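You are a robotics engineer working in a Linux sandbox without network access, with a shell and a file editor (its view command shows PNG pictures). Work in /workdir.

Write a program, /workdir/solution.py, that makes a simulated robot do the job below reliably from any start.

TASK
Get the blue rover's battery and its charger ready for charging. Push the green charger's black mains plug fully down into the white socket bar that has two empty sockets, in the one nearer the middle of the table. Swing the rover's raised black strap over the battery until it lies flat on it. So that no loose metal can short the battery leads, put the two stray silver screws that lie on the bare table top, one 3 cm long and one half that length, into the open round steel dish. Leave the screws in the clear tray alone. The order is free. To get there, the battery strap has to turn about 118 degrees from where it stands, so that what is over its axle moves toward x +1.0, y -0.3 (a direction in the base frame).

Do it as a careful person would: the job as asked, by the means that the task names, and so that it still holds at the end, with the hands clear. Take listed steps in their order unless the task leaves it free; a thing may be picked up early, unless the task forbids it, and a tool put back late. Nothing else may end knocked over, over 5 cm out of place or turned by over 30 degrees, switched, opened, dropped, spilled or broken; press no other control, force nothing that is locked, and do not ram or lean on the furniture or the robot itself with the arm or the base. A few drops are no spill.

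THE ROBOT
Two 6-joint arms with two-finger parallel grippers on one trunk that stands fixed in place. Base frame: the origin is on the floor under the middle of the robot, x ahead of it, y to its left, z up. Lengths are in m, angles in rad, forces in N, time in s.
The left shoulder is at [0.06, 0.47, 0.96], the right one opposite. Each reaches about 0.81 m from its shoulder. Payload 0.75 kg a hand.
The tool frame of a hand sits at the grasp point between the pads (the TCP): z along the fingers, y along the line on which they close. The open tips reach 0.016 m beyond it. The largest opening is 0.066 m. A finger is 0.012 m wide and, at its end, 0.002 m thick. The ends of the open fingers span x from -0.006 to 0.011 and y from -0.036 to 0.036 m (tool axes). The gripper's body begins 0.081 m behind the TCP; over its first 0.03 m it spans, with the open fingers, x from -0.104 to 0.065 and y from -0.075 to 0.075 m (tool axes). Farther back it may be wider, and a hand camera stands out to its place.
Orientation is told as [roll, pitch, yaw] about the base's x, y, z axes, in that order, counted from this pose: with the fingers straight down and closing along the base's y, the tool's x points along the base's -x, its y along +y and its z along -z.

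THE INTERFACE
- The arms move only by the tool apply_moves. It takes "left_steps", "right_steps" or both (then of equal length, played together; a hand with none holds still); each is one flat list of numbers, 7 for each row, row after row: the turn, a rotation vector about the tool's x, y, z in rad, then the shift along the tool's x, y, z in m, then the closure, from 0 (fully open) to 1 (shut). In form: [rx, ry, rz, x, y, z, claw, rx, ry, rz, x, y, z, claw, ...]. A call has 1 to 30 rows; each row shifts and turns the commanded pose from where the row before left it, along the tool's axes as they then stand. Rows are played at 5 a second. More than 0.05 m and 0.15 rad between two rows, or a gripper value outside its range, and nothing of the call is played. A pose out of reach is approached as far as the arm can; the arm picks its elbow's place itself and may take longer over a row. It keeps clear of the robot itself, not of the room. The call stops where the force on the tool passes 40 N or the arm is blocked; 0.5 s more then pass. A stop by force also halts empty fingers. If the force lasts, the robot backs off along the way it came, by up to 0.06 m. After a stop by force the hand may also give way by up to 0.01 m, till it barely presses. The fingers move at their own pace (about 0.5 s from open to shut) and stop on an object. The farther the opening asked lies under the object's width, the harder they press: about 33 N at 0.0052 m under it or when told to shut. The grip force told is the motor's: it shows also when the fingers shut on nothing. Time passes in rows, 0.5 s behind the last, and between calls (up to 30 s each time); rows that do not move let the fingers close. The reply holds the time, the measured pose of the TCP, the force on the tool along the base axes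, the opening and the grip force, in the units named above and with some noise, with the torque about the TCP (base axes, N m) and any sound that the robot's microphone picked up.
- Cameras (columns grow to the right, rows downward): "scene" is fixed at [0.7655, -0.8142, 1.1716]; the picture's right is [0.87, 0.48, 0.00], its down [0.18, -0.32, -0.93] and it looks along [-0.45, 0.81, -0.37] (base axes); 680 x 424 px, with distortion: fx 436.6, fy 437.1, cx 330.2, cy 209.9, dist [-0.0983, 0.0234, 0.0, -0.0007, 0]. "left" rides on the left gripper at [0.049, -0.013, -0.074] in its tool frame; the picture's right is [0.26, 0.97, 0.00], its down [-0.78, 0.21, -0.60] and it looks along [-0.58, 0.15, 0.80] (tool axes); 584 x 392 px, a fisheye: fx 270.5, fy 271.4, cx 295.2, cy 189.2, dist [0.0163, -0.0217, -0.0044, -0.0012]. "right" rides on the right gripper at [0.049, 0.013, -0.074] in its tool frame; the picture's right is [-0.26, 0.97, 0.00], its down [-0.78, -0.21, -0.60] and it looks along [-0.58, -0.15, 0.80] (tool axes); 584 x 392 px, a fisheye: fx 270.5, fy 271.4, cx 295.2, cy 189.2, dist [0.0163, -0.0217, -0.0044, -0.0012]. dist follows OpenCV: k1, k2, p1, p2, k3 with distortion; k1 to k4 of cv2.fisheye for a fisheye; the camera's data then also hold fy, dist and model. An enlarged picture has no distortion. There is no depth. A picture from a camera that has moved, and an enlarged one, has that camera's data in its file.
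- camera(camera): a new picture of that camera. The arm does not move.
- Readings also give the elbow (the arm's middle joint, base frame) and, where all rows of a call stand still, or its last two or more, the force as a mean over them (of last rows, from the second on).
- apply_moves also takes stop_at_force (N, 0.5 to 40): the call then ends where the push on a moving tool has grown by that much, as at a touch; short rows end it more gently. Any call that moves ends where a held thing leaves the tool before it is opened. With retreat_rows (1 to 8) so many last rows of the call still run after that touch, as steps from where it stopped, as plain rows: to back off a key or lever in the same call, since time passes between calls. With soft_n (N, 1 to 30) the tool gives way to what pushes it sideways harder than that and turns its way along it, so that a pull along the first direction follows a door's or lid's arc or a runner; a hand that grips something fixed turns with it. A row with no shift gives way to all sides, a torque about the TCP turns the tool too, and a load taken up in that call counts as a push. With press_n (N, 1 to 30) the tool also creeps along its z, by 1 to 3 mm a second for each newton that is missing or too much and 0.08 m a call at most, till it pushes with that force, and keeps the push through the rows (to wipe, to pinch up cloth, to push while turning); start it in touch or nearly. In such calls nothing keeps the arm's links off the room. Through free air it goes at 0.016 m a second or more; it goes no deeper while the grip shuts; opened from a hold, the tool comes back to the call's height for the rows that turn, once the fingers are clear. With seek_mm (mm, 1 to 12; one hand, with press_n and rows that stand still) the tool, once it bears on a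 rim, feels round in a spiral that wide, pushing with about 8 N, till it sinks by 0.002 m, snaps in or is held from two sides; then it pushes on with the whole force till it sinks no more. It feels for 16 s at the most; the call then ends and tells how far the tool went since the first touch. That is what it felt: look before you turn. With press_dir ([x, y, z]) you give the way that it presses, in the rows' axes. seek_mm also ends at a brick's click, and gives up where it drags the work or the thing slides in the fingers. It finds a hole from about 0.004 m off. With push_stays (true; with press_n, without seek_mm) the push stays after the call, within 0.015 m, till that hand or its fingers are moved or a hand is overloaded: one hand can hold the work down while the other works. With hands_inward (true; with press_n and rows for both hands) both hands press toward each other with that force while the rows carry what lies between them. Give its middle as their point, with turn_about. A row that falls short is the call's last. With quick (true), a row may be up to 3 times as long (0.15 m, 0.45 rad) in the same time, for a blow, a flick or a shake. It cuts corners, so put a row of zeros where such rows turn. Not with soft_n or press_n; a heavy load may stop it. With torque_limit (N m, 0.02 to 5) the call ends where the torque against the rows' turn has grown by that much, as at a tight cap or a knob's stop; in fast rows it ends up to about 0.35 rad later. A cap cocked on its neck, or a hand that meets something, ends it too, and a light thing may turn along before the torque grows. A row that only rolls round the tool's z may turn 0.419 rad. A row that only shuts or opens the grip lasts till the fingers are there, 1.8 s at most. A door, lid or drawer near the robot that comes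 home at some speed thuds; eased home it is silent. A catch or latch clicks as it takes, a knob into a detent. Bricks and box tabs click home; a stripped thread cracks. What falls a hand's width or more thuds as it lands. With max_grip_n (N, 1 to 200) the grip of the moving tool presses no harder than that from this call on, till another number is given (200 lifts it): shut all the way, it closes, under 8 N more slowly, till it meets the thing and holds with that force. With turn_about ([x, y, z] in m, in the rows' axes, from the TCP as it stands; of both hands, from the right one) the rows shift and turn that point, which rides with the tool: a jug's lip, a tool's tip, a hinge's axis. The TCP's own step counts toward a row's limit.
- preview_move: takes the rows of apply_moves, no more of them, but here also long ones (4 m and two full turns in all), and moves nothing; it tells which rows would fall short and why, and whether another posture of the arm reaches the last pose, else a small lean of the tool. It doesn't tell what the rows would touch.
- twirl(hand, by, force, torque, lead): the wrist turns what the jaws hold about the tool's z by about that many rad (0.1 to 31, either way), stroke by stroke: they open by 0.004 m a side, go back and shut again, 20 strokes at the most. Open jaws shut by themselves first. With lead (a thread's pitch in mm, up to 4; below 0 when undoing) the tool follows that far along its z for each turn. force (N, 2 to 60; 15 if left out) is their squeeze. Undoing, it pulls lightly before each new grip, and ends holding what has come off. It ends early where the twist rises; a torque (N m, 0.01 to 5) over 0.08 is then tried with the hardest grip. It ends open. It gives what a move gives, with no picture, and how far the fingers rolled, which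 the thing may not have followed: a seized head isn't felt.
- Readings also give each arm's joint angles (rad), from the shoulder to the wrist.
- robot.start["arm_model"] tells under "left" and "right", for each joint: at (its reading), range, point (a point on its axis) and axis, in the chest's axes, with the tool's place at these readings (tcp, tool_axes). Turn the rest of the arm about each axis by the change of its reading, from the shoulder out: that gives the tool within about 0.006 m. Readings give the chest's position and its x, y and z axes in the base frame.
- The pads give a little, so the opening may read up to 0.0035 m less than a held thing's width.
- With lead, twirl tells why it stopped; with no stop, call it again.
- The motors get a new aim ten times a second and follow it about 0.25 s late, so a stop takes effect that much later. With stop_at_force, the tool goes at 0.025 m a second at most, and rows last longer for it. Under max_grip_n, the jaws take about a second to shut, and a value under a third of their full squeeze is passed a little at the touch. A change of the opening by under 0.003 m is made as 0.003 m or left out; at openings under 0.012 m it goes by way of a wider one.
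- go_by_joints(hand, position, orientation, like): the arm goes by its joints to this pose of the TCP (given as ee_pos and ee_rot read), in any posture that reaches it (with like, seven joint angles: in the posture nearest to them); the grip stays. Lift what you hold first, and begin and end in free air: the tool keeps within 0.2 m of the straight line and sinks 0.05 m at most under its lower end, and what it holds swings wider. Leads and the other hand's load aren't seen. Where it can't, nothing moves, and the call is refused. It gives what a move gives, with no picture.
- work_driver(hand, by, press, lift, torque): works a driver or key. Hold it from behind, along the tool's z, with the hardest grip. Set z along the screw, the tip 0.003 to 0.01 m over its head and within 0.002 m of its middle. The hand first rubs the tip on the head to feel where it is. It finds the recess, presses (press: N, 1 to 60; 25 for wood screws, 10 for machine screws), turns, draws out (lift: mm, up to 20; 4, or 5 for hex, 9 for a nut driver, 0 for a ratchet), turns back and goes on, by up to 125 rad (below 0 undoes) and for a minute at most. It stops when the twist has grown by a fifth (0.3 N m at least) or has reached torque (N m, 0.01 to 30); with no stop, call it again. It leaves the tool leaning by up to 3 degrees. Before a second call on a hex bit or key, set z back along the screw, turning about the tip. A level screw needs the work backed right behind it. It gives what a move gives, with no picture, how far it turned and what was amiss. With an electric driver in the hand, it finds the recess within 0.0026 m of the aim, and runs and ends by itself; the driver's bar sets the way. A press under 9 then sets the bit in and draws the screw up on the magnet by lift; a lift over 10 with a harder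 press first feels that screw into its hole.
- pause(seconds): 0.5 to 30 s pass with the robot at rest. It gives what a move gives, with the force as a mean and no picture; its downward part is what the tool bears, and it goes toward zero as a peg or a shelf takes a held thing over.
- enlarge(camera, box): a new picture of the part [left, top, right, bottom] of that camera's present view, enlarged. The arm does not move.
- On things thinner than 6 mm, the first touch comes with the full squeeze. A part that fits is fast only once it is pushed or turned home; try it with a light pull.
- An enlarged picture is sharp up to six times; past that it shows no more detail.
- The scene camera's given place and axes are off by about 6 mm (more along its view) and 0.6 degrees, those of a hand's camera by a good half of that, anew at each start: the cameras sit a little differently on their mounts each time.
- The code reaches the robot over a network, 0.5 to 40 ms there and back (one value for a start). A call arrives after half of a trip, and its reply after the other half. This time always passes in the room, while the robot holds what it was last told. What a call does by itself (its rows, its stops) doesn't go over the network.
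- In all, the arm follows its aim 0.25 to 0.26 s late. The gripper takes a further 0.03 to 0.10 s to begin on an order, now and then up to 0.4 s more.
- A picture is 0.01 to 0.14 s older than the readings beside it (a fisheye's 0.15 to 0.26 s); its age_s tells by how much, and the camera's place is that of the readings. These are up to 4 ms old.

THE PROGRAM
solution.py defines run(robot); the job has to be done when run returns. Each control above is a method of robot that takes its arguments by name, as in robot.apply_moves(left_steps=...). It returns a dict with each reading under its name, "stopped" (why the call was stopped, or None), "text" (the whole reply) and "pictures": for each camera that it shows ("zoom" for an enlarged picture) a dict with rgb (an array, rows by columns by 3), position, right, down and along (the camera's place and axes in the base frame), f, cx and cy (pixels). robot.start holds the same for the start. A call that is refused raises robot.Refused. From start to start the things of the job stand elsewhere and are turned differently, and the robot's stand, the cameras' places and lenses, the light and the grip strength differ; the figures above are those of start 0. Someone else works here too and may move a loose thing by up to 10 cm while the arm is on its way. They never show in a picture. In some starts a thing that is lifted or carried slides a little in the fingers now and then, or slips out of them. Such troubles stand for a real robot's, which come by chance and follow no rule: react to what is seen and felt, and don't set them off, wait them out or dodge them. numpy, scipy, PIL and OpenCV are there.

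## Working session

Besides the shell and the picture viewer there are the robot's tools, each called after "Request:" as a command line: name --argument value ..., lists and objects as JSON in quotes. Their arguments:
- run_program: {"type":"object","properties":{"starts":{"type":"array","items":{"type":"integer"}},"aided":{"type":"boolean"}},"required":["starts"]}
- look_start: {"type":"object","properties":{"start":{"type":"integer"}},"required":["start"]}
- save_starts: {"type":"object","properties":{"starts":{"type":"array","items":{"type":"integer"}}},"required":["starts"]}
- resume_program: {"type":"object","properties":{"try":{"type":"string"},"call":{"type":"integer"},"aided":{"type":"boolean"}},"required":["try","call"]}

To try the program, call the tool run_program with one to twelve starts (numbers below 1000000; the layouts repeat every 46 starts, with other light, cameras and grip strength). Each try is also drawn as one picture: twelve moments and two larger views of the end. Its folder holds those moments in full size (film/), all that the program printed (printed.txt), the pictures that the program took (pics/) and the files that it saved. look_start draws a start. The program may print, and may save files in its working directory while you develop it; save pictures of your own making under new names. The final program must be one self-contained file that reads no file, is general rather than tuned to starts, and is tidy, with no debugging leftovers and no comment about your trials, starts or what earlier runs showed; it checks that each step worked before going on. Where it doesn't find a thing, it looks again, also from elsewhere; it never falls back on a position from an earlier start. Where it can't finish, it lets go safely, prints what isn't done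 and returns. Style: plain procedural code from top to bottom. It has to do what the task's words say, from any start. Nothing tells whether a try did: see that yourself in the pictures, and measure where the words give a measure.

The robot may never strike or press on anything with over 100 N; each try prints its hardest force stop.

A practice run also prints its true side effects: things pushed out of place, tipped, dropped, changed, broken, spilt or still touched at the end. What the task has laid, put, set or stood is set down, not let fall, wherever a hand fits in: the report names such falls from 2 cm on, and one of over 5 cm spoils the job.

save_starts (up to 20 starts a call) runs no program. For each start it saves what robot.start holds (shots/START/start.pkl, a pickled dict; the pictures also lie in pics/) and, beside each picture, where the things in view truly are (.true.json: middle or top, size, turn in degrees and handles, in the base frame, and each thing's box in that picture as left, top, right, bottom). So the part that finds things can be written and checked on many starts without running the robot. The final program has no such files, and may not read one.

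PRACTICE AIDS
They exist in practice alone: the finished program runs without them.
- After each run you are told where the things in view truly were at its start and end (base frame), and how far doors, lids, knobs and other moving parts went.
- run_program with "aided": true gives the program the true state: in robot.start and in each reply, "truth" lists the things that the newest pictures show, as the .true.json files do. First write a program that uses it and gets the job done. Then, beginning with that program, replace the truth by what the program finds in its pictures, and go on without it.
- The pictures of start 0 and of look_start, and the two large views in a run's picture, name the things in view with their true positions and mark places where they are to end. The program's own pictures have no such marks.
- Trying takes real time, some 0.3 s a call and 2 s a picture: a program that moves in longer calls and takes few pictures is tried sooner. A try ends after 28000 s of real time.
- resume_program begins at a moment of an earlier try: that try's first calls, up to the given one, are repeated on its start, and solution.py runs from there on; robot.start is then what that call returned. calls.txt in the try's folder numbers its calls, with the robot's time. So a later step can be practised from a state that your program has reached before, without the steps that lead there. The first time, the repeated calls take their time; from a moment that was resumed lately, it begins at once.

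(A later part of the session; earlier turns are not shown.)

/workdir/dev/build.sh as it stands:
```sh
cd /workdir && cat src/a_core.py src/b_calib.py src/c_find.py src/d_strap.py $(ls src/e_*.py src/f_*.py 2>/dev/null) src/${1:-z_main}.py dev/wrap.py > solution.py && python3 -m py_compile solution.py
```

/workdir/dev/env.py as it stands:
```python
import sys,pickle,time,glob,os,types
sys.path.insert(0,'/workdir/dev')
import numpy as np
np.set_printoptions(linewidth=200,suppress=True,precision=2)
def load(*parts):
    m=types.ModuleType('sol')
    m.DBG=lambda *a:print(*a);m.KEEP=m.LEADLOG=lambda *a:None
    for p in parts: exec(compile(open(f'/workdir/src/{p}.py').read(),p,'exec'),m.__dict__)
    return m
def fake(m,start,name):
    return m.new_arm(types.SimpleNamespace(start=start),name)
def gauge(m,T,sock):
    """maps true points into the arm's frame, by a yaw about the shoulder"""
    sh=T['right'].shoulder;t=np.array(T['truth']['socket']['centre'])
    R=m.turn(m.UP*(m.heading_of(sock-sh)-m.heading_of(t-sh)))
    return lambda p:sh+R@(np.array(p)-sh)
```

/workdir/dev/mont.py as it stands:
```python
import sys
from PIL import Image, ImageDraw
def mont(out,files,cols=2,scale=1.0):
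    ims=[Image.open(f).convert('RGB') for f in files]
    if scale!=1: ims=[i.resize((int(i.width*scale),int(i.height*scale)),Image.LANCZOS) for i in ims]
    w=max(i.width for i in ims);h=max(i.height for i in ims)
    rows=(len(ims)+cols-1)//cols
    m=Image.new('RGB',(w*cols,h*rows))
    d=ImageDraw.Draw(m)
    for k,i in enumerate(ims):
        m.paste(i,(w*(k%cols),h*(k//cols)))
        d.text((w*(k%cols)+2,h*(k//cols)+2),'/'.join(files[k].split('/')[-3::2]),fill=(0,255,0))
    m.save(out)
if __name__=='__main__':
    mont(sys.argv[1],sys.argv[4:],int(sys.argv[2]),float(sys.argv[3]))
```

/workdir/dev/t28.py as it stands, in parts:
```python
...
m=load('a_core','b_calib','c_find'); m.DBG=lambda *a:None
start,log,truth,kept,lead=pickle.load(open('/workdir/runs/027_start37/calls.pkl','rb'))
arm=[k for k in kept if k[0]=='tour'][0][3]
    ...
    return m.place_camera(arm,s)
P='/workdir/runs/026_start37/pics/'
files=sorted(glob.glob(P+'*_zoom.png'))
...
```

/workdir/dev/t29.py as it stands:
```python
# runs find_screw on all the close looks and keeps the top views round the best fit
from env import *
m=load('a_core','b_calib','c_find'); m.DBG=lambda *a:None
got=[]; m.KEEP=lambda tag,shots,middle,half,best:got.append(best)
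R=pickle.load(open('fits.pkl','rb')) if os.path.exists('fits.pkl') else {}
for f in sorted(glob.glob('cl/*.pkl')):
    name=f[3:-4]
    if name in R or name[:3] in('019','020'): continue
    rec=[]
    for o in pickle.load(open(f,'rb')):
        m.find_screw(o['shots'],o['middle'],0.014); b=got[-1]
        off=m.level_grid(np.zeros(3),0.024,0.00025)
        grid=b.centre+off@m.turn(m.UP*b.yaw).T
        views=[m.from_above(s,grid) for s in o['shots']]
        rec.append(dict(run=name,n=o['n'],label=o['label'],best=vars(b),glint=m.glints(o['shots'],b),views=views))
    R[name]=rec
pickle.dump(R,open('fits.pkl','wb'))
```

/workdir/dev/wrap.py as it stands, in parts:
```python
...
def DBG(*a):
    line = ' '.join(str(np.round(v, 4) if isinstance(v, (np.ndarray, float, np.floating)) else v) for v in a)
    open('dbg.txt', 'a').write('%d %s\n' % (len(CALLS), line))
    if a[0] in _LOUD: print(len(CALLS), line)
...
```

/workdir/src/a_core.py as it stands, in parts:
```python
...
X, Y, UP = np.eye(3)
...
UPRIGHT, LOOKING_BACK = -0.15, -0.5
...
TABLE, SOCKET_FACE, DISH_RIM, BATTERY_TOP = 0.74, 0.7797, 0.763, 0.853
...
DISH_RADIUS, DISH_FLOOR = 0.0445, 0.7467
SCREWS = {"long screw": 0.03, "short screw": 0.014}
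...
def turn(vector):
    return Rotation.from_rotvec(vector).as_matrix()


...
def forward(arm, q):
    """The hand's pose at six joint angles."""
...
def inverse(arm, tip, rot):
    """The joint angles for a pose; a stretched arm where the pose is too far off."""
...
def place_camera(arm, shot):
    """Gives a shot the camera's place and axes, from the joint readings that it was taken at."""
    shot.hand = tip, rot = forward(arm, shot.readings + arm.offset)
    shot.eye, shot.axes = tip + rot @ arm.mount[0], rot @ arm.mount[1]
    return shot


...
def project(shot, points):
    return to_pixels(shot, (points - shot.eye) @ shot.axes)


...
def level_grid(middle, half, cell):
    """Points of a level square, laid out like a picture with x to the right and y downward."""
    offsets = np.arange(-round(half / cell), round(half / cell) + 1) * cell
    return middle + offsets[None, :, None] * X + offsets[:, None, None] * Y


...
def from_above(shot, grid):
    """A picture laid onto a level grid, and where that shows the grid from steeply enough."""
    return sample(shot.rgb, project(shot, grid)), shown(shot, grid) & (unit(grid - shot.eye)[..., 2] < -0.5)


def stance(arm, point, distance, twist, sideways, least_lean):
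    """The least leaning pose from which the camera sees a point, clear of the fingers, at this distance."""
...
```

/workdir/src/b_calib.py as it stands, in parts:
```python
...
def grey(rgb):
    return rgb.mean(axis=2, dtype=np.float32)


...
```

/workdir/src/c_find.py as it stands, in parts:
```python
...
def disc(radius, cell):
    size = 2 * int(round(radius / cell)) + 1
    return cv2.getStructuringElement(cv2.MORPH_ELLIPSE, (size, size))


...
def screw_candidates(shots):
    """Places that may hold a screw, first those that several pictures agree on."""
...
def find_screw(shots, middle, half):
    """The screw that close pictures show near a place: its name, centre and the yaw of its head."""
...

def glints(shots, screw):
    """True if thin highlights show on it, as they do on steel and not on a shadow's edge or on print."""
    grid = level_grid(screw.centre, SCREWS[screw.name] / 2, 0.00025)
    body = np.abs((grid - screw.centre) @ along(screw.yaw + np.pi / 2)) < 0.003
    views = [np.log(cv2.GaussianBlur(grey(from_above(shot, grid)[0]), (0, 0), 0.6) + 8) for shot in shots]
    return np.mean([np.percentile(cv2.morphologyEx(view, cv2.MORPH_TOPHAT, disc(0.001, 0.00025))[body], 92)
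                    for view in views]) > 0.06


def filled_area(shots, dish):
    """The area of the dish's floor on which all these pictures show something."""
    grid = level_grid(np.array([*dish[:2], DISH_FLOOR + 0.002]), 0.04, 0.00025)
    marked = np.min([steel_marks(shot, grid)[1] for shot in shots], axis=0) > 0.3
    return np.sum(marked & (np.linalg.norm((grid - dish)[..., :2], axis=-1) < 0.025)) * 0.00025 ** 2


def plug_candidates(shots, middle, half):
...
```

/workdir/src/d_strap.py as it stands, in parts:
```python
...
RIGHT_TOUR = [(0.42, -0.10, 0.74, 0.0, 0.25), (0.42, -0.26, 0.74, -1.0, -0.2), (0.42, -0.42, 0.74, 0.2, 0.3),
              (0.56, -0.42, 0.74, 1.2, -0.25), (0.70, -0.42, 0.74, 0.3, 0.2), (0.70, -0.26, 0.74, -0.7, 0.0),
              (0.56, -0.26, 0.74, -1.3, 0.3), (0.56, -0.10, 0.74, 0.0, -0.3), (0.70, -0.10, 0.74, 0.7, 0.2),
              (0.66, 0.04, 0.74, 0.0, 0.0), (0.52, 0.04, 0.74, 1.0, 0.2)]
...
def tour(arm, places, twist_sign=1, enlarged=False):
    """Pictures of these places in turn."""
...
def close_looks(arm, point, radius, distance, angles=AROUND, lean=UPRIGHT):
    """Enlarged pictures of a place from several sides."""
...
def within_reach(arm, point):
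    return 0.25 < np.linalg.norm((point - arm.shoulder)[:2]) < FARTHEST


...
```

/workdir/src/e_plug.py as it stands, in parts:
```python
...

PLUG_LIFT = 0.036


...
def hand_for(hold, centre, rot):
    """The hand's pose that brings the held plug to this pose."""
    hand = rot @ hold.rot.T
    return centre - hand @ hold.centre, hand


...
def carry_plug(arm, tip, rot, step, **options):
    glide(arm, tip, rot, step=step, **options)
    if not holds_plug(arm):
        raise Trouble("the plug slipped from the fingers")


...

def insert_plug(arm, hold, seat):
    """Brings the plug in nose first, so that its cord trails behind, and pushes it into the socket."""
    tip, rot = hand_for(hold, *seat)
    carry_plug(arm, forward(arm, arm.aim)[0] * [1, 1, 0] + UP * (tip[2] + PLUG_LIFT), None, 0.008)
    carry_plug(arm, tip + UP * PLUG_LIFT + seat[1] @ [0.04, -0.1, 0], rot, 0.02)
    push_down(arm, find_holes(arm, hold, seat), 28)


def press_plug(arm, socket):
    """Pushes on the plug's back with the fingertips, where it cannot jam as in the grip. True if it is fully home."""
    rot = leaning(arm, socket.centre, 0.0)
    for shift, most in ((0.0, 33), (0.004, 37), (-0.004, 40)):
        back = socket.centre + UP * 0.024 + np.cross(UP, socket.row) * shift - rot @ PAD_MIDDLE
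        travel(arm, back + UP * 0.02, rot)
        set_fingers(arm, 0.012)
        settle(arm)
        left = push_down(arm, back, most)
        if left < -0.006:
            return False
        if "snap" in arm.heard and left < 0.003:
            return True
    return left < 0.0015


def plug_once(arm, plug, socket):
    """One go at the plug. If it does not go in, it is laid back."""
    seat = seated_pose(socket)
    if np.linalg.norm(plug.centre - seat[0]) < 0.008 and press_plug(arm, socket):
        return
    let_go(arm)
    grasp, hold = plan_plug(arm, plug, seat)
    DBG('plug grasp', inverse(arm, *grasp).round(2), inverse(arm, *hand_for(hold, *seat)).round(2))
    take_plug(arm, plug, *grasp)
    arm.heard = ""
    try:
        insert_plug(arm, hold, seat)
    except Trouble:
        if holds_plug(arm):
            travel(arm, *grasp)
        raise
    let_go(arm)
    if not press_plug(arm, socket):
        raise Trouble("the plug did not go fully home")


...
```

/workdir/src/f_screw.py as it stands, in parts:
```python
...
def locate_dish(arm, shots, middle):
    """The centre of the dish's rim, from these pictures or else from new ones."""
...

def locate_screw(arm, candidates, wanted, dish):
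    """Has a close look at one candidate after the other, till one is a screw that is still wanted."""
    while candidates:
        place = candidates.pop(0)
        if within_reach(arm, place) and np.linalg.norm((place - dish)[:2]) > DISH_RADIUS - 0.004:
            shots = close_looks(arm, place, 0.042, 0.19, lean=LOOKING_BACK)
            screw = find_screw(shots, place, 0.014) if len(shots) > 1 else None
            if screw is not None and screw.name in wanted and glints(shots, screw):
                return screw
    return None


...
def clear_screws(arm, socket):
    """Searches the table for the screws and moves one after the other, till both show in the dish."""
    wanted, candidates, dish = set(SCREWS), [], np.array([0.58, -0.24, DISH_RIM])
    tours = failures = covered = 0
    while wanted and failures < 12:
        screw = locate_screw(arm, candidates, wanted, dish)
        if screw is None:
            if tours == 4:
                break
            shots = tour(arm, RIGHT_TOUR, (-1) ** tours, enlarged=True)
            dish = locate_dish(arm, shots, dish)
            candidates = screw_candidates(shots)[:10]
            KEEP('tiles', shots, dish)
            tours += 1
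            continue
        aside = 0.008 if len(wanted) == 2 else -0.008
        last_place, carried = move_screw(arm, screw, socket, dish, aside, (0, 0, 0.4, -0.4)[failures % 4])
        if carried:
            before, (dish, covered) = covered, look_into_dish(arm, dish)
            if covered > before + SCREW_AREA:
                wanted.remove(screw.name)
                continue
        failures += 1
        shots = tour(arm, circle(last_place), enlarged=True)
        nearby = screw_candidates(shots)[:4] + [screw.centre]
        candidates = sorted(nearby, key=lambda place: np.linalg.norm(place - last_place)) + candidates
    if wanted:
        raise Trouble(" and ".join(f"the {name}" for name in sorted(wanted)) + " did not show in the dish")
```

View /workdir/dev/a.png

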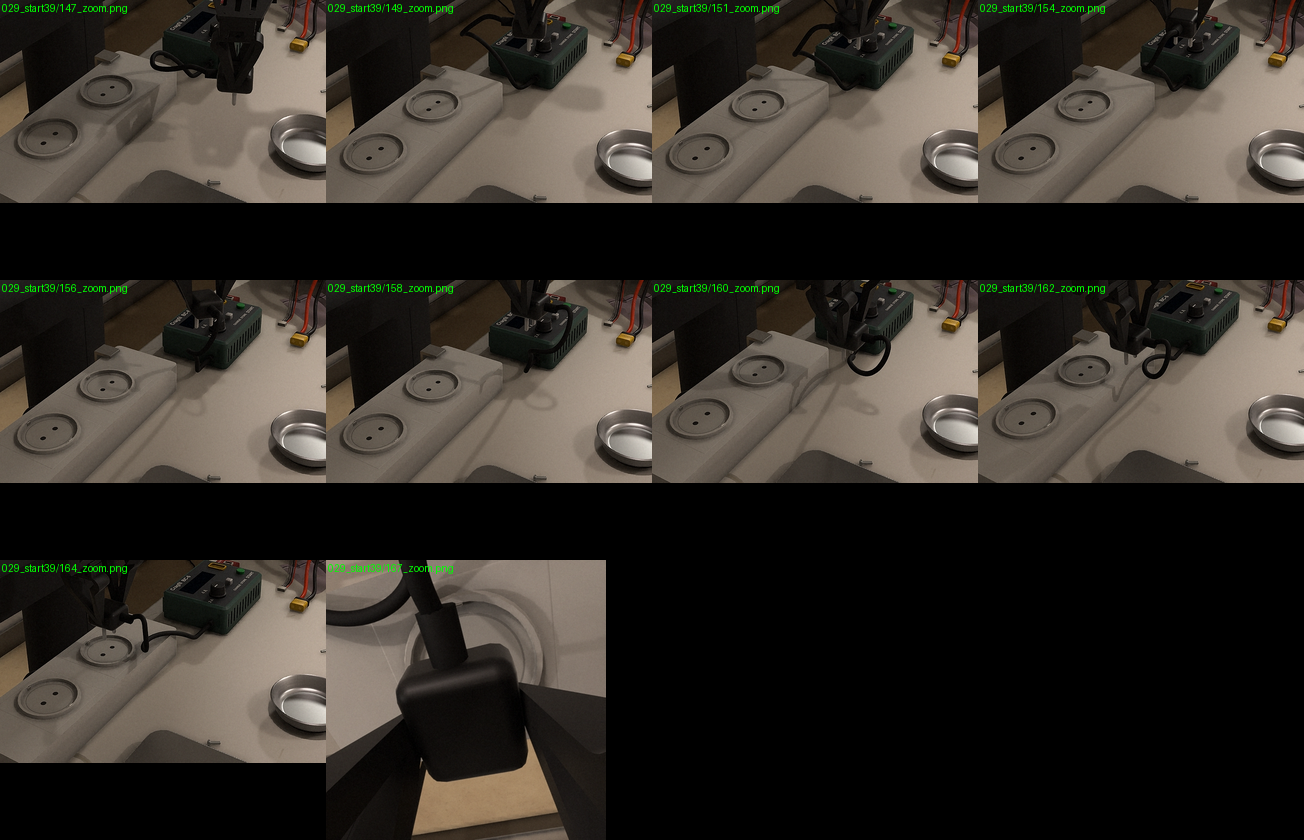

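```bash
cd /workdir && ls runs/025_start30/pics | grep png | tr '\n' ' ' | sed 's/.png//g'; echo; awk '{print $1,$2,substr($4,1,1)}' runs/025_start30/calls.txt | sed -n 100,414p | tr '\n' ';' | cut -c1-4500
```

```text
000_left 000_right 000_scene 008_left 011_left 015_left 018_left 022_left 026_left 029_left 033_left 036_left 054_zoom 057_zoom 061_zoom 067_right 071_right 075_right 078_right 082_right 085_right 089_right 092_right 096_right 099_right 103_right 107_zoom 110_zoom 114_zoom 117_zoom 121_zoom 124_zoom 128_zoom 131_zoom 135_zoom 143_zoom 156_zoom 167_zoom 198_zoom 202_zoom 205_zoom 208_zoom 211_zoom 215_zoom 218_zoom 221_zoom 224_zoom 228_zoom 231_zoom 235_zoom 238_zoom 241_zoom 247_zoom 267_right 275_zoom 279_zoom 282_zoom 285_zoom 288_zoom 291_zoom 295_zoom 298_zoom 306_zoom 326_zoom 329_zoom 333_zoom 336_zoom 339_zoom 342_zoom 345_zoom 348_zoom 352_zoom 361_zoom 383_zoom 386_zoom 390_zoom 393_zoom 396_zoom 399_zoom 402_zoom 405_zoom 409_zoom 412_zoom 415_zoom 418_zoom 422_zoom 443_right 452_zoom 455_zoom 
100 172.7 p;101 172.8 e;102 177.3 a;103 178.3 p;104 178.3 e;105 184.4 a;106 185.4 p;107 185.5 e;108 188.2 a;109 189.2 p;110 189.2 e;111 194.1 a;112 195.2 p;113 195.2 e;114 198.9 a;115 199.8 a;116 200.7 a;117 201.6 a;118 202.5 a;119 203.4 a;120 204.4 p;121 204.4 e;122 206.0 a;123 207.9 a;124 208.8 a;125 209.8 a;126 210.7 a;127 212.2 a;128 214.5 a;129 215.4 a;130 218.3 a;131 219.3 p;132 219.3 e;133 221.2 a;134 222.1 a;135 223.0 a;136 223.9 a;137 224.8 a;138 225.7 a;139 228.2 a;140 229.3 a;141 230.3 p;142 230.3 e;143 232.6 a;144 233.5 a;145 234.4 a;146 235.3 a;147 237.8 a;148 239.8 a;149 240.5 a;150 241.6 a;151 243.1 a;152 244.6 a;153 246.1 a;154 246.8 a;155 247.7 a;156 249.4 a;157 250.3 a;158 253.7 a;159 254.4 a;160 255.1 a;161 255.8 a;162 256.5 a;163 257.2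 a;164 258.4 a;165 259.1 a;166 260.5 a;167 261.2 g;168 262.9 a;169 266.5 a;170 267.5 p;171 267.5 e;172 271.4 a;173 272.4 p;174 272.4 e;175 277.0 a;176 278.0 p;177 278.0 e;178 280.5 a;179 281.5 p;180 281.6 e;181 284.5 a;182 285.5 p;183 285.5 e;184 289.0 a;185 290.0 p;186 290.1 e;187 292.2 a;188 293.2 p;189 293.2 e;190 297.1 a;191 298.1 p;192 298.2 e;193 301.6 a;194 302.6 p;195 302.6 e;196 305.3 a;197 306.4 p;198 306.4 e;199 309.9 a;200 310.9 p;201 310.9 e;202 322.0 a;203 323.0 p;204 323.0 e;205 325.5 a;206 326.5 p;207 326.5 e;208 330.9 a;209 332.0 p;210 332.0 e;211 336.1 a;212 337.8 a;213 338.7 a;214 339.7 p;215 339.7 e;216 342.1 a;217 343.6 a;218 344.5 a;219 345.4 a;220 346.3 a;221 347.5 a;222 348.4 a;223 349.3 a;224 350.2 a;225 350.9 a;226 351.6 a;227 352.4 a;228 354.1 a;229 355.4 a;230 356.9 a;231 359.0 a;232 362.7 a;233 363.7 p;234 363.7 c;235 365.9 a;236 367.4 a;237 368.9 a;238 370.6 a;239 372.3 a;240 373.6 a;241 374.6 p;242 374.6 e;243 377.2 a;244 378.3 p;245 378.3 e;246 381.1 a;247 382.1 p;248 382.1 e;249 384.9 a;250 385.9 p;251 385.9 e;252 390.7 a;253 391.7 p;254 391.7 e;255 395.6 a;256 396.6 p;257 396.6 e;258 399.1 a;259 400.1 p;260 400.1 e;261 404.5 a;262 405.5 p;263 405.5 e;264 409.7 a;265 411.4 a;266 412.3 a;267 413.2 a;268 414.1 a;269 415.0 a;270 416.0 p;271 416.0 e;272 418.4 a;273 419.9 a;274 421.0 a;275 421.9 a;276 422.9 a;277 423.8 a;278 424.5 a;279 425.2 a;280 425.9 a;281 426.6 a;282 427.3 a;283 428.0 a;284 428.7 a;285 429.4 a;286 432.3 a;287 434.0 a;288 436.6 a;289 437.6 p;290 437.6 e;291 440.0 a;292 441.0 p;293 441.0 e;294 445.2 a;295 446.3 p;296 446.3 e;297 449.8 a;298 450.8 p;299 450.8 e;300 453.3 a;301 454.3 p;302 454.4 e;303 458.7 a;304 459.7 p;305 459.7 e;306 463.4 a;307 464.4 p;308 464.4 e;309 467.1 a;310 468.2 p;311 468.2 e;312 472.5 a;313 473.5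 p;314 473.5 e;315 478.5 a;316 480.2 a;317 481.1 a;318 482.0 a;319 482.9 a;320 483.8 a;321 484.7 a;322 485.7 p;323 485.7 e;324 488.1 a;325 489.8 a;326 490.7 a;327 491.6 a;328 492.5 a;329 493.6 a;330 494.5 a;331 495.5 a;332 496.4 a;333 497.1 a;334 497.8 a;335 498.5 a;336 501.8 a;337 503.1 a;338 504.6 a;339 506.9 a;340 508.6 a;341 510.4 a;342 515.7 a;343 516.7 p;344 516.7 e;345 519.0 a;346 520.0 p;347 520.0 e;348 524.2 a;349 525.2 p;350 525.2 e;351 528.9 a;352 529.9 p;353 529.9 e;354 532.5 a;355 533.5 p;356 533.6 e;357 537.9 a;358 538.9 p;359 538.9 e;360 542.6 a;361 543.6 p;362 543.6 e;363 546.1 a;364 547.1 p;365 547.2 e;366 551.5 a;367 552.5 p;368 552.5 e;369 556.3 a;370 557.3 p;371 557.3 e;372 559.8 a;373 560.9 p;374 560.9 e;375 565.2 a;376 566.2 p;377 566.2 e;378 573.3 a;379 575.0 a;380 576.0 p;381 576.0 e;382 578.5 a;383 580.0 a;384 580.9 a;385 581.8 a;386 582.9 a;387 583.8 a;388 584.7 a;389 585.6 a;390 586.3 a;391 587.0 a;392 587.7 a;393 588.5 a;394 591.0 a;395 592.3 a;396 594.0 a;397 596.1 a;398 602.6 a;399 604.3 a;400 605.3 p;401 605.3 c;402 607.5 a;403 608.8 a;404 610.3 a;405 612.0 a;406 613.7 a;407 615.1 a;408 616.1 p;409 616.1 e;410 618.7 a;411 619.7 p;412 619.7 e;413 621.6 a;414 625.8 a;
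```

View /workdir/runs/025_start30/film.png

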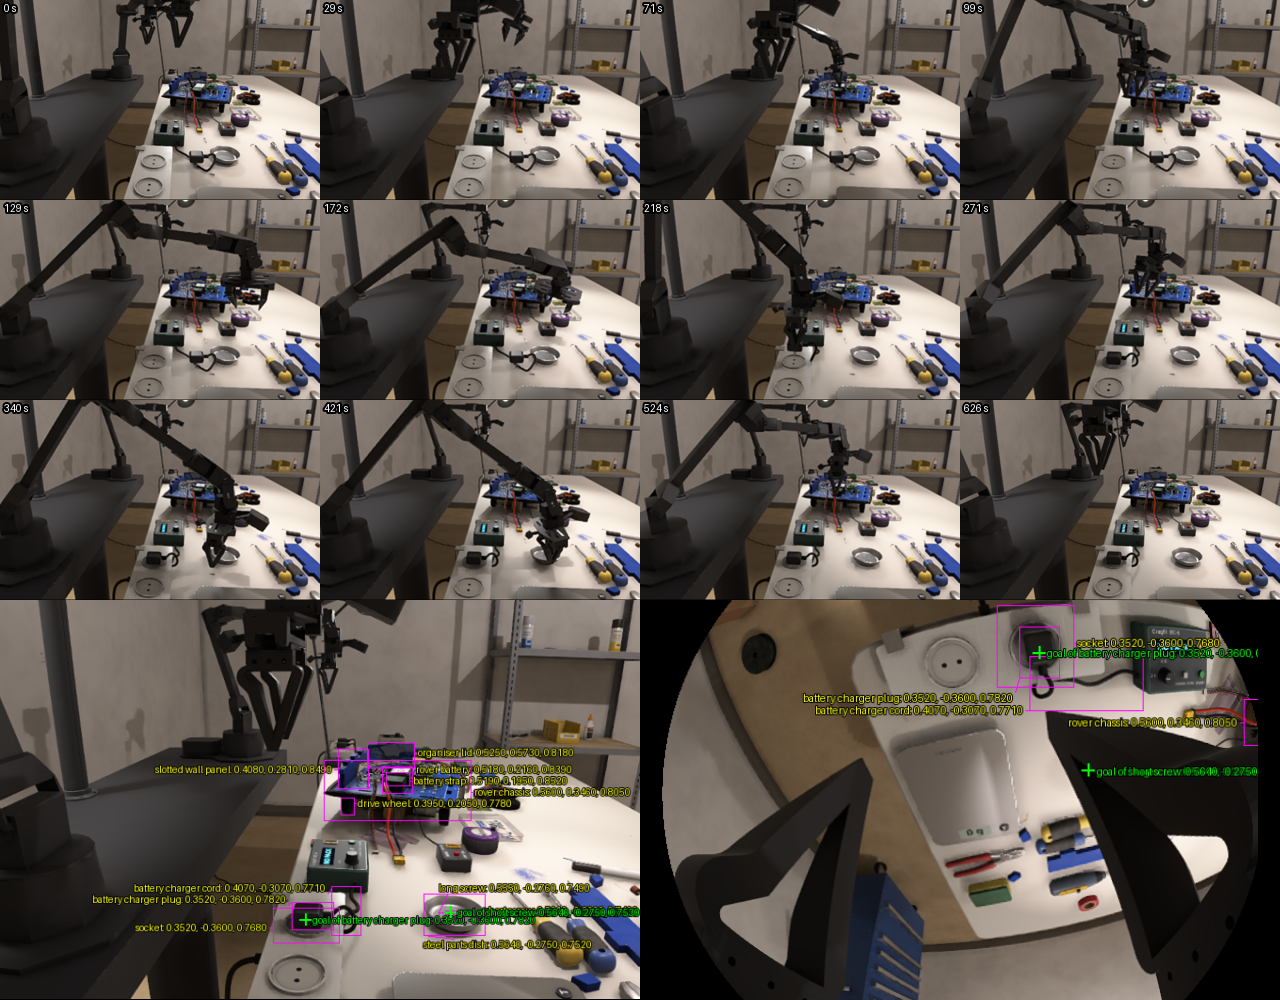

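```bash
cd /workdir && P=runs/025_start30/pics; python3 dev/mont.py dev/a.png 6 0.36 $P/{282,285,288,291,295,298,306,326,329,333,336,339,342,345,348,352,361,383,386,390,393,396,399,402,405,409,412,415,418,422}_zoom.png
```

```text
(no output)
```

View /workdir/dev/a.png

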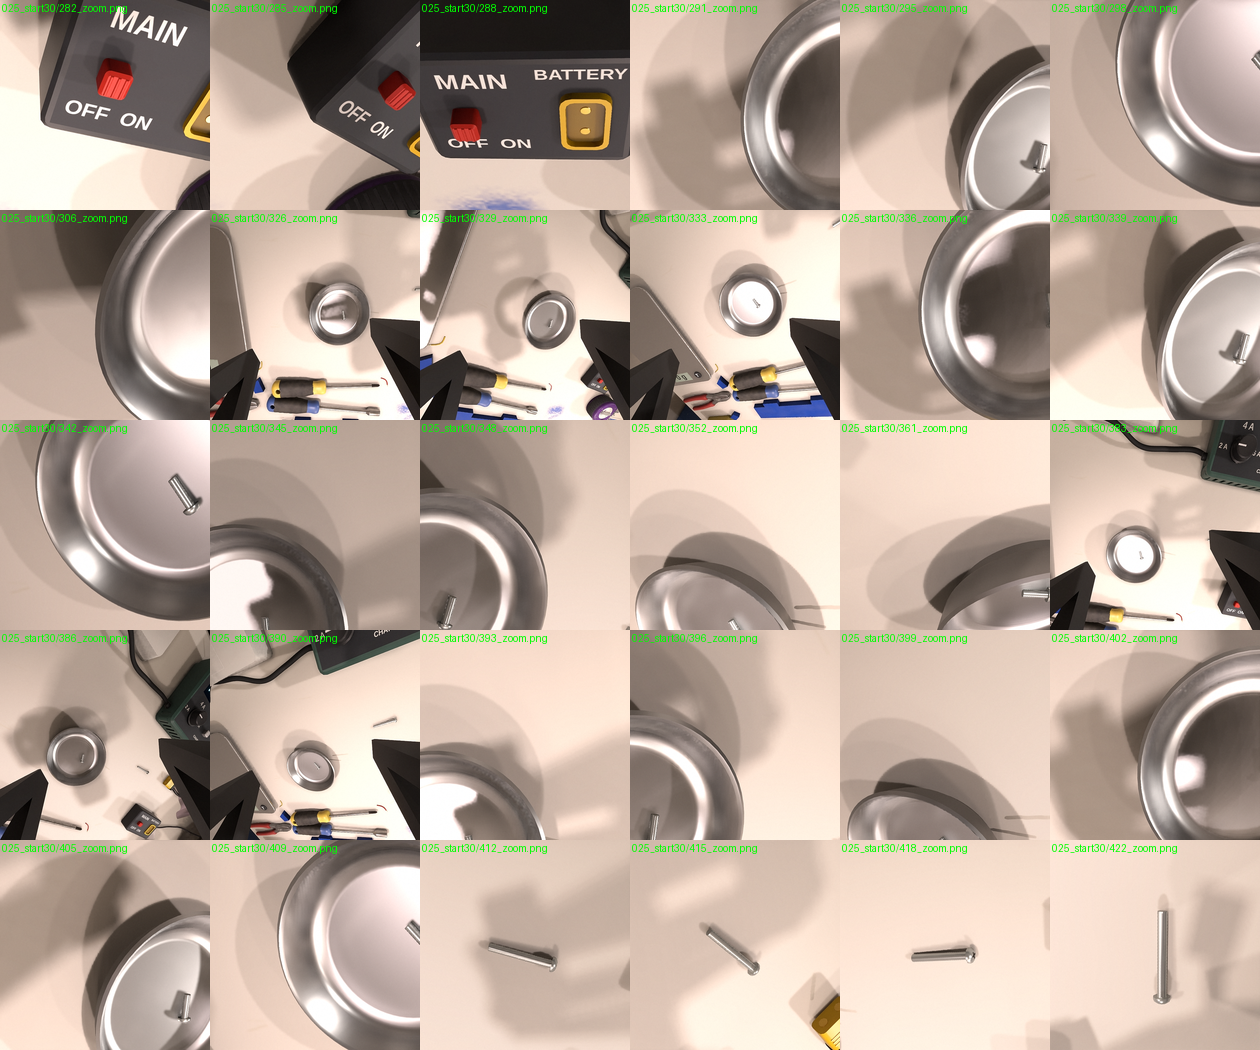

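```bash
cd /workdir && cp -r src src_v1 && python3 - <<'E'
def sub(path, old, new):
    s=open(path).read()
    assert s.count(old)==1,(path,old,s.count(old))
    open(path,'w').write(s.replace(old,new))

s=open('src/c_find.py').read()
a=s.index('def glints(');b=s.index('def filled_area(')
s=s[:a]+'''def glints(shots, screw):
    """True if a thin highlight runs along it and stops at both ends, unlike on a rim, a wire or a shadow's edge."""
    half = SCREWS[screw.name] / 2
    offsets = level_grid(np.zeros(3), half + 0.009, 0.00025)
    ahead, aside = offsets[0, :, 0], offsets[:, 0, 1]
    grid = screw.centre + offsets @ turn(UP * screw.yaw).T
    views = [np.log(cv2.GaussianBlur(grey(from_above(shot, grid)[0]), (0, 0), 0.6) + 8) for shot in shots]
    highlights = np.array([cv2.morphologyEx(view, cv2.MORPH_TOPHAT, disc(0.001, 0.00025)) for view in views])
    profiles = highlights[:, np.abs(aside) < 0.003].max(axis=1)
    shaft, *beyond_ends = (np.median(profiles[:, np.abs(ahead - middle) < reach], axis=1).mean() for middle, reach
                           in ((-0.0014, half - 0.002), (-half - 0.0045, 0.0025), (half + 0.0045, 0.0025)))
    DBG('glints', shaft, max(beyond_ends) / shaft)
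    return shaft > 0.08 and max(beyond_ends) < 0.42 * shaft


'''+s[b:]
open('src/c_find.py','w').write(s)
E
cd dev && python3 - <<'E'
s=open('t28.py').read()
s=s.replace('027_start37','027_start30').replace('026_start37','025_start30').replace('>=280','>=235')
open('t28b.py','w').write(s)
E
python3 t28b.py && python3 t29.py && cat > t36.py <<'E'
from env import *
m=load('a_core','b_calib','c_find'); got=[]; m.DBG=lambda *a:got.append(a)
F=pickle.load(open('fits.pkl','rb')); rows=[]
for name,rec in F.items():
    if len(sys.argv)>1 and not name.startswith(sys.argv[1]): continue
    for o,r in zip(pickle.load(open(f'cl/{name}.pkl','rb')),rec):
        b=m.SimpleNamespace(**r['best']); ok=m.glints(o['shots'],b)
        rows.append((b.score,name,r['n'],(r['label'] or '-')[0],b.name[0],b.least,got[-1][1],got[-1][2],ok))
fmt=lambda x:'%.2f %s %d %s%s least %.2f shaft %.2f beyond %.2f %s'%x
print('labelled true but refused'); [print(' ',fmt(x)) for x in rows if x[3]!='-' and not(x[-1] and x[0]>0.3 and x[5]>0.2)]
print('weakest true'); [print(' ',fmt(x)) for x in sorted([x for x in rows if x[3]==x[4] and x[0]>0.3],key=lambda x:-x[7])[:4]]
print('others, strongest'); [print(' ',fmt(x)) for x in sorted([x for x in rows if x[3]=='-'])[::-1] if x[0]>0.3 or x[-1] and x[0]>0.15]
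E
python3 t36.py
```

```text
235 [ 506.59 -349.13  742.  ]
282 [633.57 -77.11 742.  ]
291 [ 557.38 -312.04  742.  ]
336 [ 560.46 -306.19  742.  ]
345 [ 506.07 -250.43  742.  ]
393 [ 506.11 -251.03  742.  ]
402 [ 550.88 -314.2   742.  ]
412 [ 507.81 -147.52  742.  ]
labelled true but refused
  0.21 015_start18 347 ls least 0.25 shaft 0.10 beyond 0.18 True
weakest true
  0.47 027_start37 360 ss least 0.51 shaft 0.16 beyond 0.27 True
  0.45 023_start14 317 ss least 0.48 shaft 0.13 beyond 0.18 True
  0.59 024_start20 193 ss least 0.56 shaft 0.15 beyond 0.14 True
  0.58 024_start21 284 ss least 0.57 shaft 0.24 beyond 0.12 True
others, strongest
  0.68 025_start30 235 -s least 0.76 shaft 0.36 beyond 0.02 True
  0.67 015_start10 304 -l least 0.67 shaft 0.30 beyond 0.03 True
  0.64 025_start30 412 -l least 0.64 shaft 0.33 beyond 0.02 True
  0.57 024_start26 241 -l least 0.56 shaft 0.34 beyond 0.05 True
  0.40 026_start37 444 -s least 0.42 shaft 0.04 beyond 1.76 False
  0.39 026_start37 391 -s least 0.43 shaft 0.52 beyond 0.75 False
  0.37 013_start0 194 -l least 0.38 shaft 0.00 beyond 1.85 False
  0.35 013_start1 490 -s least 0.34 shaft 0.02 beyond 1.84 False
  0.31 025_start30 345 -l least 0.29 shaft 0.14 beyond 0.38 True
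  0.30 026_start37 553 -l least 0.30 shaft 0.02 beyond 0.93 False
  0.24 025_start30 393 -l least 0.29 shaft 0.12 beyond 0.20 True
  0.22 011_start0 503 -s least 0.20 shaft 0.10 beyond 0.15 True
  0.22 025_start30 402 -l least 0.29 shaft 0.08 beyond 0.28 True
  0.21 013_start1 430 -l least 0.21 shaft 0.19 beyond 0.07 True
  0.21 024_start29 260 -s least 0.21 shaft 0.10 beyond 0.34 True
  0.20 022_start4 351 -s least 0.24 shaft 0.13 beyond 0.10 True
  0.20 013_start0 185 -s least 0.22 shaft 0.10 beyond 0.17 True
  0.19 022_start2 294 -s least 0.22 shaft 0.26 beyond 0.10 True
  0.18 011_start0 494 -l least 0.19 shaft 0.23 beyond 0.26 True
  0.17 026_start37 606 -s least 0.21 shaft 0.13 beyond 0.40 True
  0.17 014_start24 434 -s least 0.21 shaft 0.12 beyond 0.26 True
  0.16 014_start24 548 -s least 0.07 shaft 0.23 beyond 0.38 True
  0.16 014_start24 704 -s least 0.06 shaft 0.26 beyond 0.31 True
  0.16 014_start24 452 -s least 0.17 shaft 0.11 beyond 0.28 True
  0.15 014_start24 557 -s least -0.02 shaft 0.28 beyond 0.24 True
  0.15 014_start24 626 -s least 0.17 shaft 0.10 beyond 0.26 True
```

```bash
cd /workdir/dev && cat > t37.py <<'E'
from env import *
import cv2
m=load('a_core','b_calib','c_find')
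R=[r for v in pickle.load(open('fits.pkl','rb')).values() for r in v]
off=m.level_grid(np.zeros(3),0.024,0.00025); ahead,aside=off[0,:,0],off[:,0,1]
rows=[]
for r in R:
    b=r['best']; half=m.SCREWS[b['name']]/2
    if b['score']<0.2: continue
    H=np.array([cv2.morphologyEx(np.log(cv2.GaussianBlur(m.grey(v),(0,0),0.6)+8),cv2.MORPH_TOPHAT,m.disc(0.001,0.00025)) for v,s in r['views']])
    P=H[:,np.abs(aside)<0.003].max(axis=1)
    sh,e1,e2=(np.median(P[:,np.abs(ahead-c)<w],axis=1) for c,w in((-0.0014,half-0.002),(-half-0.0045,0.0025),(half+0.0045,0.0025)))
    true=b['score']>0.33 and (r['label'] is not None or b['score']>0.5)
    rows.append((true,b['score'],r['run'],r['n'],sh,max(e1.mean(),e2.mean())/sh.mean()))
f=lambda x:'%d %.2f %s %d'%x[:4]+f' {np.sort(x[4])} ratio {x[5]:.2f}'
print('true, weakest'); [print(f(x)) for x in sorted([x for x in rows if x[0]],key=lambda x:np.median(x[4]))[:8]]
print('true, lowest'); [print(f(x)) for x in sorted([x for x in rows if x[0]],key=lambda x:x[1])[:10]]
print('false'); [print(f(x)) for x in sorted([x for x in rows if not x[0] and x[4].mean()>0.07],key=lambda x:-x[1])[:22]]
E
python3 t37.py
```

```text
true, weakest
1 0.58 024_start22 200 [0.09 0.11 0.59] ratio 0.06
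1 0.45 023_start14 317 [0.11 0.12 0.16] ratio 0.18
1 0.58 024_start21 284 [0.11 0.12 0.5 ] ratio 0.12
1 0.61 024_start20 240 [0.1  0.12 0.26] ratio 0.09
1 0.50 024_start29 210 [0.11 0.13 0.27] ratio 0.03
1 0.54 023_start16 200 [0.13 0.13 0.78] ratio 0.09
1 0.54 024_start23 192 [0.11 0.13 0.28] ratio 0.05
1 0.59 022_start6 224 [0.11 0.14 0.34] ratio 0.04
true, lowest
1 0.36 011_start0 512 [0.11 0.44 0.58] ratio 0.05
1 0.37 014_start24 389 [0.02 0.45 0.66] ratio 0.05
1 0.39 013_start0 212 [0.1  0.22 0.41] ratio 0.03
1 0.41 014_start24 512 [0.02 0.45 0.63] ratio 0.05
1 0.41 014_start24 608 [0.02 0.41 0.63] ratio 0.05
1 0.41 014_start24 416 [0.02 0.45 0.62] ratio 0.05
1 0.41 014_start24 686 [0.02 0.43 0.66] ratio 0.05
1 0.43 014_start24 380 [0.02 0.42 0.64] ratio 0.05
1 0.45 023_start14 317 [0.11 0.12 0.16] ratio 0.18
1 0.47 027_start37 360 [0.13 0.14 0.2 ] ratio 0.27
false
0 0.39 026_start37 391 [0.51 0.53 0.53] ratio 0.75
0 0.31 025_start30 345 [0.01 0.01 0.4 ] ratio 0.38
0 0.28 025_start30 291 [0.01 0.1  0.48] ratio 0.97
0 0.28 026_start37 515 [0.03 0.12 0.57] ratio 1.10
0 0.28 026_start37 280 [0.03 0.12 0.58] ratio 1.12
0 0.28 027_start37 255 [0.03 0.12 0.61] ratio 1.04
0 0.28 026_start37 434 [0.12 0.48 0.5 ] ratio 0.61
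0 0.27 013_start1 499 [0.03 0.07 0.2 ] ratio 0.54
0 0.27 013_start1 421 [0.02 0.05 0.25] ratio 0.53
0 0.24 025_start30 393 [0.01 0.01 0.36] ratio 0.20
0 0.23 011_start1 253 [0.03 0.08 0.17] ratio 0.43
0 0.22 011_start0 503 [0.01 0.03 0.28] ratio 0.15
0 0.22 015_start24 293 [0.01 0.01 0.34] ratio 0.61
0 0.22 025_start30 402 [0.05 0.07 0.12] ratio 0.28
0 0.21 014_start24 731 [0.03 0.04 0.27] ratio 0.68
0 0.21 013_start1 430 [0.01 0.04 0.51] ratio 0.07
0 0.21 024_start29 260 [0.01 0.02 0.27] ratio 0.34
0 0.21 015_start18 347 [0.01 0.02 0.28] ratio 0.18
0 0.20 022_start4 351 [0.01 0.02 0.37] ratio 0.10
0 0.20 013_start0 185 [0.01 0.03 0.27] ratio 0.17
```

```bash
cd /workdir && python3 - <<'E'
def sub(path, old, new):
    s=open(path).read()
    assert s.count(old)==1,(path,old,s.count(old))
    open(path,'w').write(s.replace(old,new))

sub('src/c_find.py','''    """True if a thin highlight runs along it and stops at both ends, unlike on a rim, a wire or a shadow's edge."""''',
'''    """True if most pictures show a thin highlight along it that stops at both ends, as none does on a rim or wire."""''')
sub('src/c_find.py','''axis=1).mean() for middle, reach
                           in ((-0.0014, half - 0.002), (-half - 0.0045, 0.0025), (half + 0.0045, 0.0025)))
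    DBG('glints', shaft, max(beyond_ends) / shaft)
    return shaft > 0.08 and max(beyond_ends) < 0.42 * shaft
''','''axis=1) for middle, reach
                           in ((-0.0014, half - 0.002), (-half - 0.0045, 0.0025), (half + 0.0045, 0.0025)))
    DBG('glints', np.median(shaft), np.mean(beyond_ends, axis=1).max() / shaft.mean())
    return np.median(shaft) > 0.075 and np.mean(beyond_ends, axis=1).max() < 0.42 * shaft.mean()
''')

# the plug
sub('src/e_plug.py','''PLUG_LIFT = 0.036
''','''PLUG_LIFT, PLUG_ALOFT = 0.036, 0.085
''')
sub('src/e_plug.py','''def insert_plug(arm, hold, seat):
    """Brings the plug in nose first, so that its cord trails behind, and pushes it into the socket."""
    tip, rot = hand_for(hold, *seat)
    carry_plug(arm, forward(arm, arm.aim)[0] * [1, 1, 0] + UP * (tip[2] + PLUG_LIFT), None, 0.008)
''','''def insert_plug(arm, hold, seat, jammed):
    """Brings the plug in nose first, so that its cord trails behind, and pushes it into the socket.

    In a long turn to the left the cord passes under the plug. That turn is made high up, where the cord hangs
    below the pins, and near the charger, where it is slack. The same way frees a cord that has jammed the plug.
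    """
    tip, rot = hand_for(hold, *seat)
    carry_plug(arm, forward(arm, arm.aim)[0] * [1, 1, 0] + UP * (tip[2] + PLUG_LIFT), None, 0.008)
    if jammed or arm.aim[5] - inverse(arm, tip, rot)[5] > 1.9:
        aloft = tip + UP * PLUG_ALOFT + seat[1] @ [0.08, -0.09, 0]
        DBG('aloft')
        carry_plug(arm, aloft, None, 0.015)
        carry_plug(arm, aloft, rot, 0.02)
''')
sub('src/e_plug.py','''    return left < 0.0015
''','''    return False
''')
sub('src/e_plug.py','''    if np.linalg.norm(plug.centre - seat[0]) < 0.008 and press_plug(arm, socket):
''','''    in_socket = np.linalg.norm(plug.centre - seat[0]) < 0.008
    if in_socket and press_plug(arm, socket):
''')
sub('src/e_plug.py','insert_plug(arm, hold, seat)\n    except','insert_plug(arm, hold, seat, jammed=in_socket)\n    except')
sub('src/e_plug.py','''True if it is fully home."""''','''True once it has snapped home."""''')
sub('src/e_plug.py','''    """Pushes on the plug's back with the fingertips, where it cannot jam as in the grip. True once''','''    """Pushes on the plug's back with the fingertips, where it cannot cock as in the grip. True once''')

# the screws
sub('src/f_screw.py','''def locate_screw(arm, candidates, wanted, dish):
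    """Has a close look at one candidate after the other, till one is a screw that is still wanted."""
    while candidates:
        place = candidates.pop(0)
        if within_reach(arm, place) and np.linalg.norm((place - dish)[:2]) > DISH_RADIUS - 0.004:
            shots = close_looks(arm, place, 0.042, 0.19, lean=LOOKING_BACK)
            screw = find_screw(shots, place, 0.014) if len(shots) > 1 else None
            if screw is not None and screw.name in wanted and glints(shots, screw):
                return screw
    return None
''','''def search_tour(socket, number):
    """Places all over the table beside the socket bar. Each tour has them a little elsewhere."""
    shift = ((0, 0), (0.03, -0.065), (-0.03, 0.04), (0.05, 0.065))[number % 4]
    cells = [(column, row) for column in range(3) for row in range(5)[::(-1) ** (column + 1)]]
    return [(*socket.centre[:2] + shift + (0.09 + 0.115 * column, 0.13 * row - 0.19), TABLE,
             0.7 * ((column + row) % 3 - 1), 0.15 * (-1) ** (column + row)) for column, row in cells]


def worth_a_look(arm, candidates, dish, dismissed):
    """The candidates within reach and outside the dish, first those that close looks have dismissed least often."""
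    places = [place for place in candidates
              if within_reach(arm, place) and np.linalg.norm((place - dish)[:2]) > DISH_RADIUS - 0.004]
    return sorted(places, key=lambda place: sum(np.linalg.norm(place - other) < 0.01 for other in dismissed))


def locate_screw(arm, candidates, wanted, dismissed):
    """Has a close look at one candidate after the other, till one is a screw that is still wanted."""
    while candidates:
        place = candidates.pop(0)
        shots = close_looks(arm, place, 0.042, 0.19, lean=LOOKING_BACK)
        screw = find_screw(shots, place, 0.014) if len(shots) > 1 else None
        if screw is not None and screw.name in wanted and glints(shots, screw):
            return screw
        dismissed.append(place)
    return None
''')
sub('src/f_screw.py','''    wanted, candidates, dish = set(SCREWS), [], np.array([0.58, -0.24, DISH_RIM])
''','''    wanted, candidates, dismissed, dish = set(SCREWS), [], [], np.array([0.58, -0.24, DISH_RIM])
''')
sub('src/f_screw.py','locate_screw(arm, candidates, wanted, dish)\n        if screw is None','locate_screw(arm, candidates, wanted, dismissed)\n        if screw is None')
sub('src/f_screw.py','''            if tours == 4:
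                break
            shots = tour(arm, RIGHT_TOUR, (-1) ** tours, enlarged=True)
            dish = locate_dish(arm, shots, dish)
            candidates = screw_candidates(shots)[:10]
''','''            if tours == 6:
                break
            shots = tour(arm, search_tour(socket, tours), (-1) ** tours, enlarged=True)
            dish = locate_dish(arm, shots, dish)
            candidates = worth_a_look(arm, screw_candidates(shots), dish, dismissed)[:7]
''')
sub('src/f_screw.py','''        nearby = screw_candidates(shots)[:4] + [screw.centre]
''','''        nearby = worth_a_look(arm, screw_candidates(shots), dish, dismissed)[:4] + [screw.centre]
''')
E
cat > dev/t38.py <<'E'
# coverage of the search tours
from env import *
from PIL import Image
m=load('a_core','b_calib','c_find','d_strap','e_plug','f_screw'); m.DBG=lambda *a:None
o=pickle.load(open('tl/027_start37.pkl','rb'))[0]; arm=o['arm']
start=pickle.load(open('/workdir/shots/0/start.pkl','rb')); pic=start['pictures']['right']
ims=[]
for sock,k in (((0.352,-0.36),0),((0.352,-0.36),1),((0.402,-0.21),0),((0.352,-0.21),0),((0.402,-0.36),0)):
    S=m.SimpleNamespace(centre=np.array([*sock,0.78]))
    grid=m.level_grid(np.array([0.55,-0.22,0.742]),0.48,0.002)[:,120:-120]
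    cnt=0;n=0
    for *p,tw,sw in m.search_tour(S,k):
        p=np.array(p); g=m.stance(arm,p,0.29,tw*(-1)**k,sw*(-1)**k,m.LOOKING_BACK)
        if g is None: continue
        n+=1
        s=m.SimpleNamespace(rgb=pic['rgb'],focal=np.array([pic['f']]*2),centre=np.array([pic['cx'],pic['cy']]),dist=pic['dist'],readings=m.inverse(arm,*g)-arm.offset,opening=0.066)
        m.place_camera(arm,s)
        half=np.clip(s.focal[0]*np.arctan(0.145/np.linalg.norm(p-s.eye)),30,150); mid=np.clip(m.project(s,p),half,np.array([584,392])-half)
        cnt=cnt+(m.from_above(s,grid)[1]&(np.abs(m.project(s,grid)-mid).max(axis=-1)<half*0.95)&(np.abs(grid-p)[...,:2].max(axis=-1)<0.17))
    col=np.uint8([[90,0,0],[255,160,0],[200,255,200],[255,255,255]])[np.minimum(cnt,3)]
    col[np.abs(np.linalg.norm((grid-arm.shoulder)[...,:2],axis=-1)-0.76)<0.002]=(0,0,255)
    rel=grid-S.centre
    col[(np.abs(rel[...,0])<0.043)&(np.abs(rel[...,1]+0.06)<0.15)]//=2
    for r in pickle.load(open('rows.pkl','rb')).values():
        for nme in m.SCREWS: col[np.linalg.norm(rel[...,:2]-(np.array(r[nme]['centre'])-r['socket']['centre'])[:2],axis=-1)<0.004]=(0,120,0)
    ims.append(col[::-1]); print(n)
Image.fromarray(np.hstack(ims)).save('a.png')
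E
cd dev && python3 t38.py && python3 t36.py | head -24
```

```text
15
15
15
15
15
labelled true but refused
  0.21 015_start18 347 ls least 0.25 shaft 0.02 beyond 0.18 False
weakest true
  0.47 027_start37 360 ss least 0.51 shaft 0.14 beyond 0.27 True
  0.45 023_start14 317 ss least 0.48 shaft 0.12 beyond 0.18 True
  0.59 024_start20 193 ss least 0.56 shaft 0.18 beyond 0.14 True
  0.58 024_start21 284 ss least 0.57 shaft 0.12 beyond 0.12 True
others, strongest
  0.68 025_start30 235 -s least 0.76 shaft 0.39 beyond 0.02 True
  0.67 015_start10 304 -l least 0.67 shaft 0.26 beyond 0.03 True
  0.64 025_start30 412 -l least 0.64 shaft 0.36 beyond 0.02 True
  0.57 024_start26 241 -l least 0.56 shaft 0.34 beyond 0.05 True
  0.40 026_start37 444 -s least 0.42 shaft 0.04 beyond 1.76 False
  0.39 026_start37 391 -s least 0.43 shaft 0.53 beyond 0.75 False
  0.37 013_start0 194 -l least 0.38 shaft 0.00 beyond 1.85 False
  0.35 013_start1 490 -s least 0.34 shaft 0.02 beyond 1.84 False
  0.31 025_start30 345 -l least 0.29 shaft 0.01 beyond 0.38 False
  0.30 026_start37 553 -l least 0.30 shaft 0.02 beyond 0.93 False
  0.19 022_start2 294 -s least 0.22 shaft 0.28 beyond 0.10 True
```

View /workdir/dev/a.png

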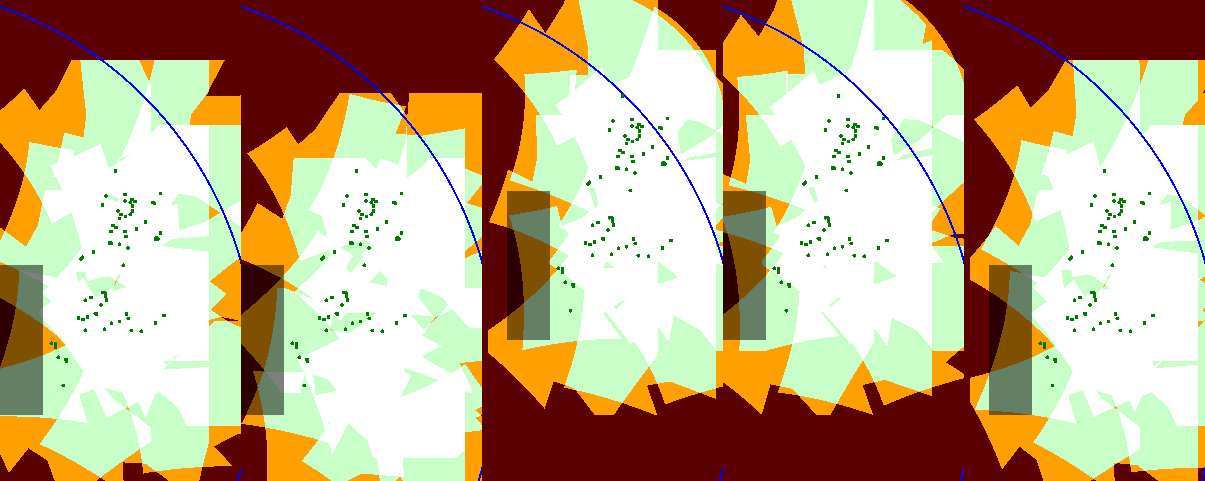

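```bash
cd /workdir && sed -i 's/(0.09 + 0.115 \* column, 0.13 \* row - 0.19)/(0.06 + 0.12 * column, 0.13 * row - 0.19)/' src/f_screw.py && grep -n "0.12 \* column" src/f_screw.py && sh dev/build.sh && md5sum solution.py
```

```text
19:    return [(*socket.centre[:2] + shift + (0.06 + 0.12 * column, 0.13 * row - 0.19), TABLE,
8f7464d0a5b8a9f01cd14beae8b3df24  solution.py
```

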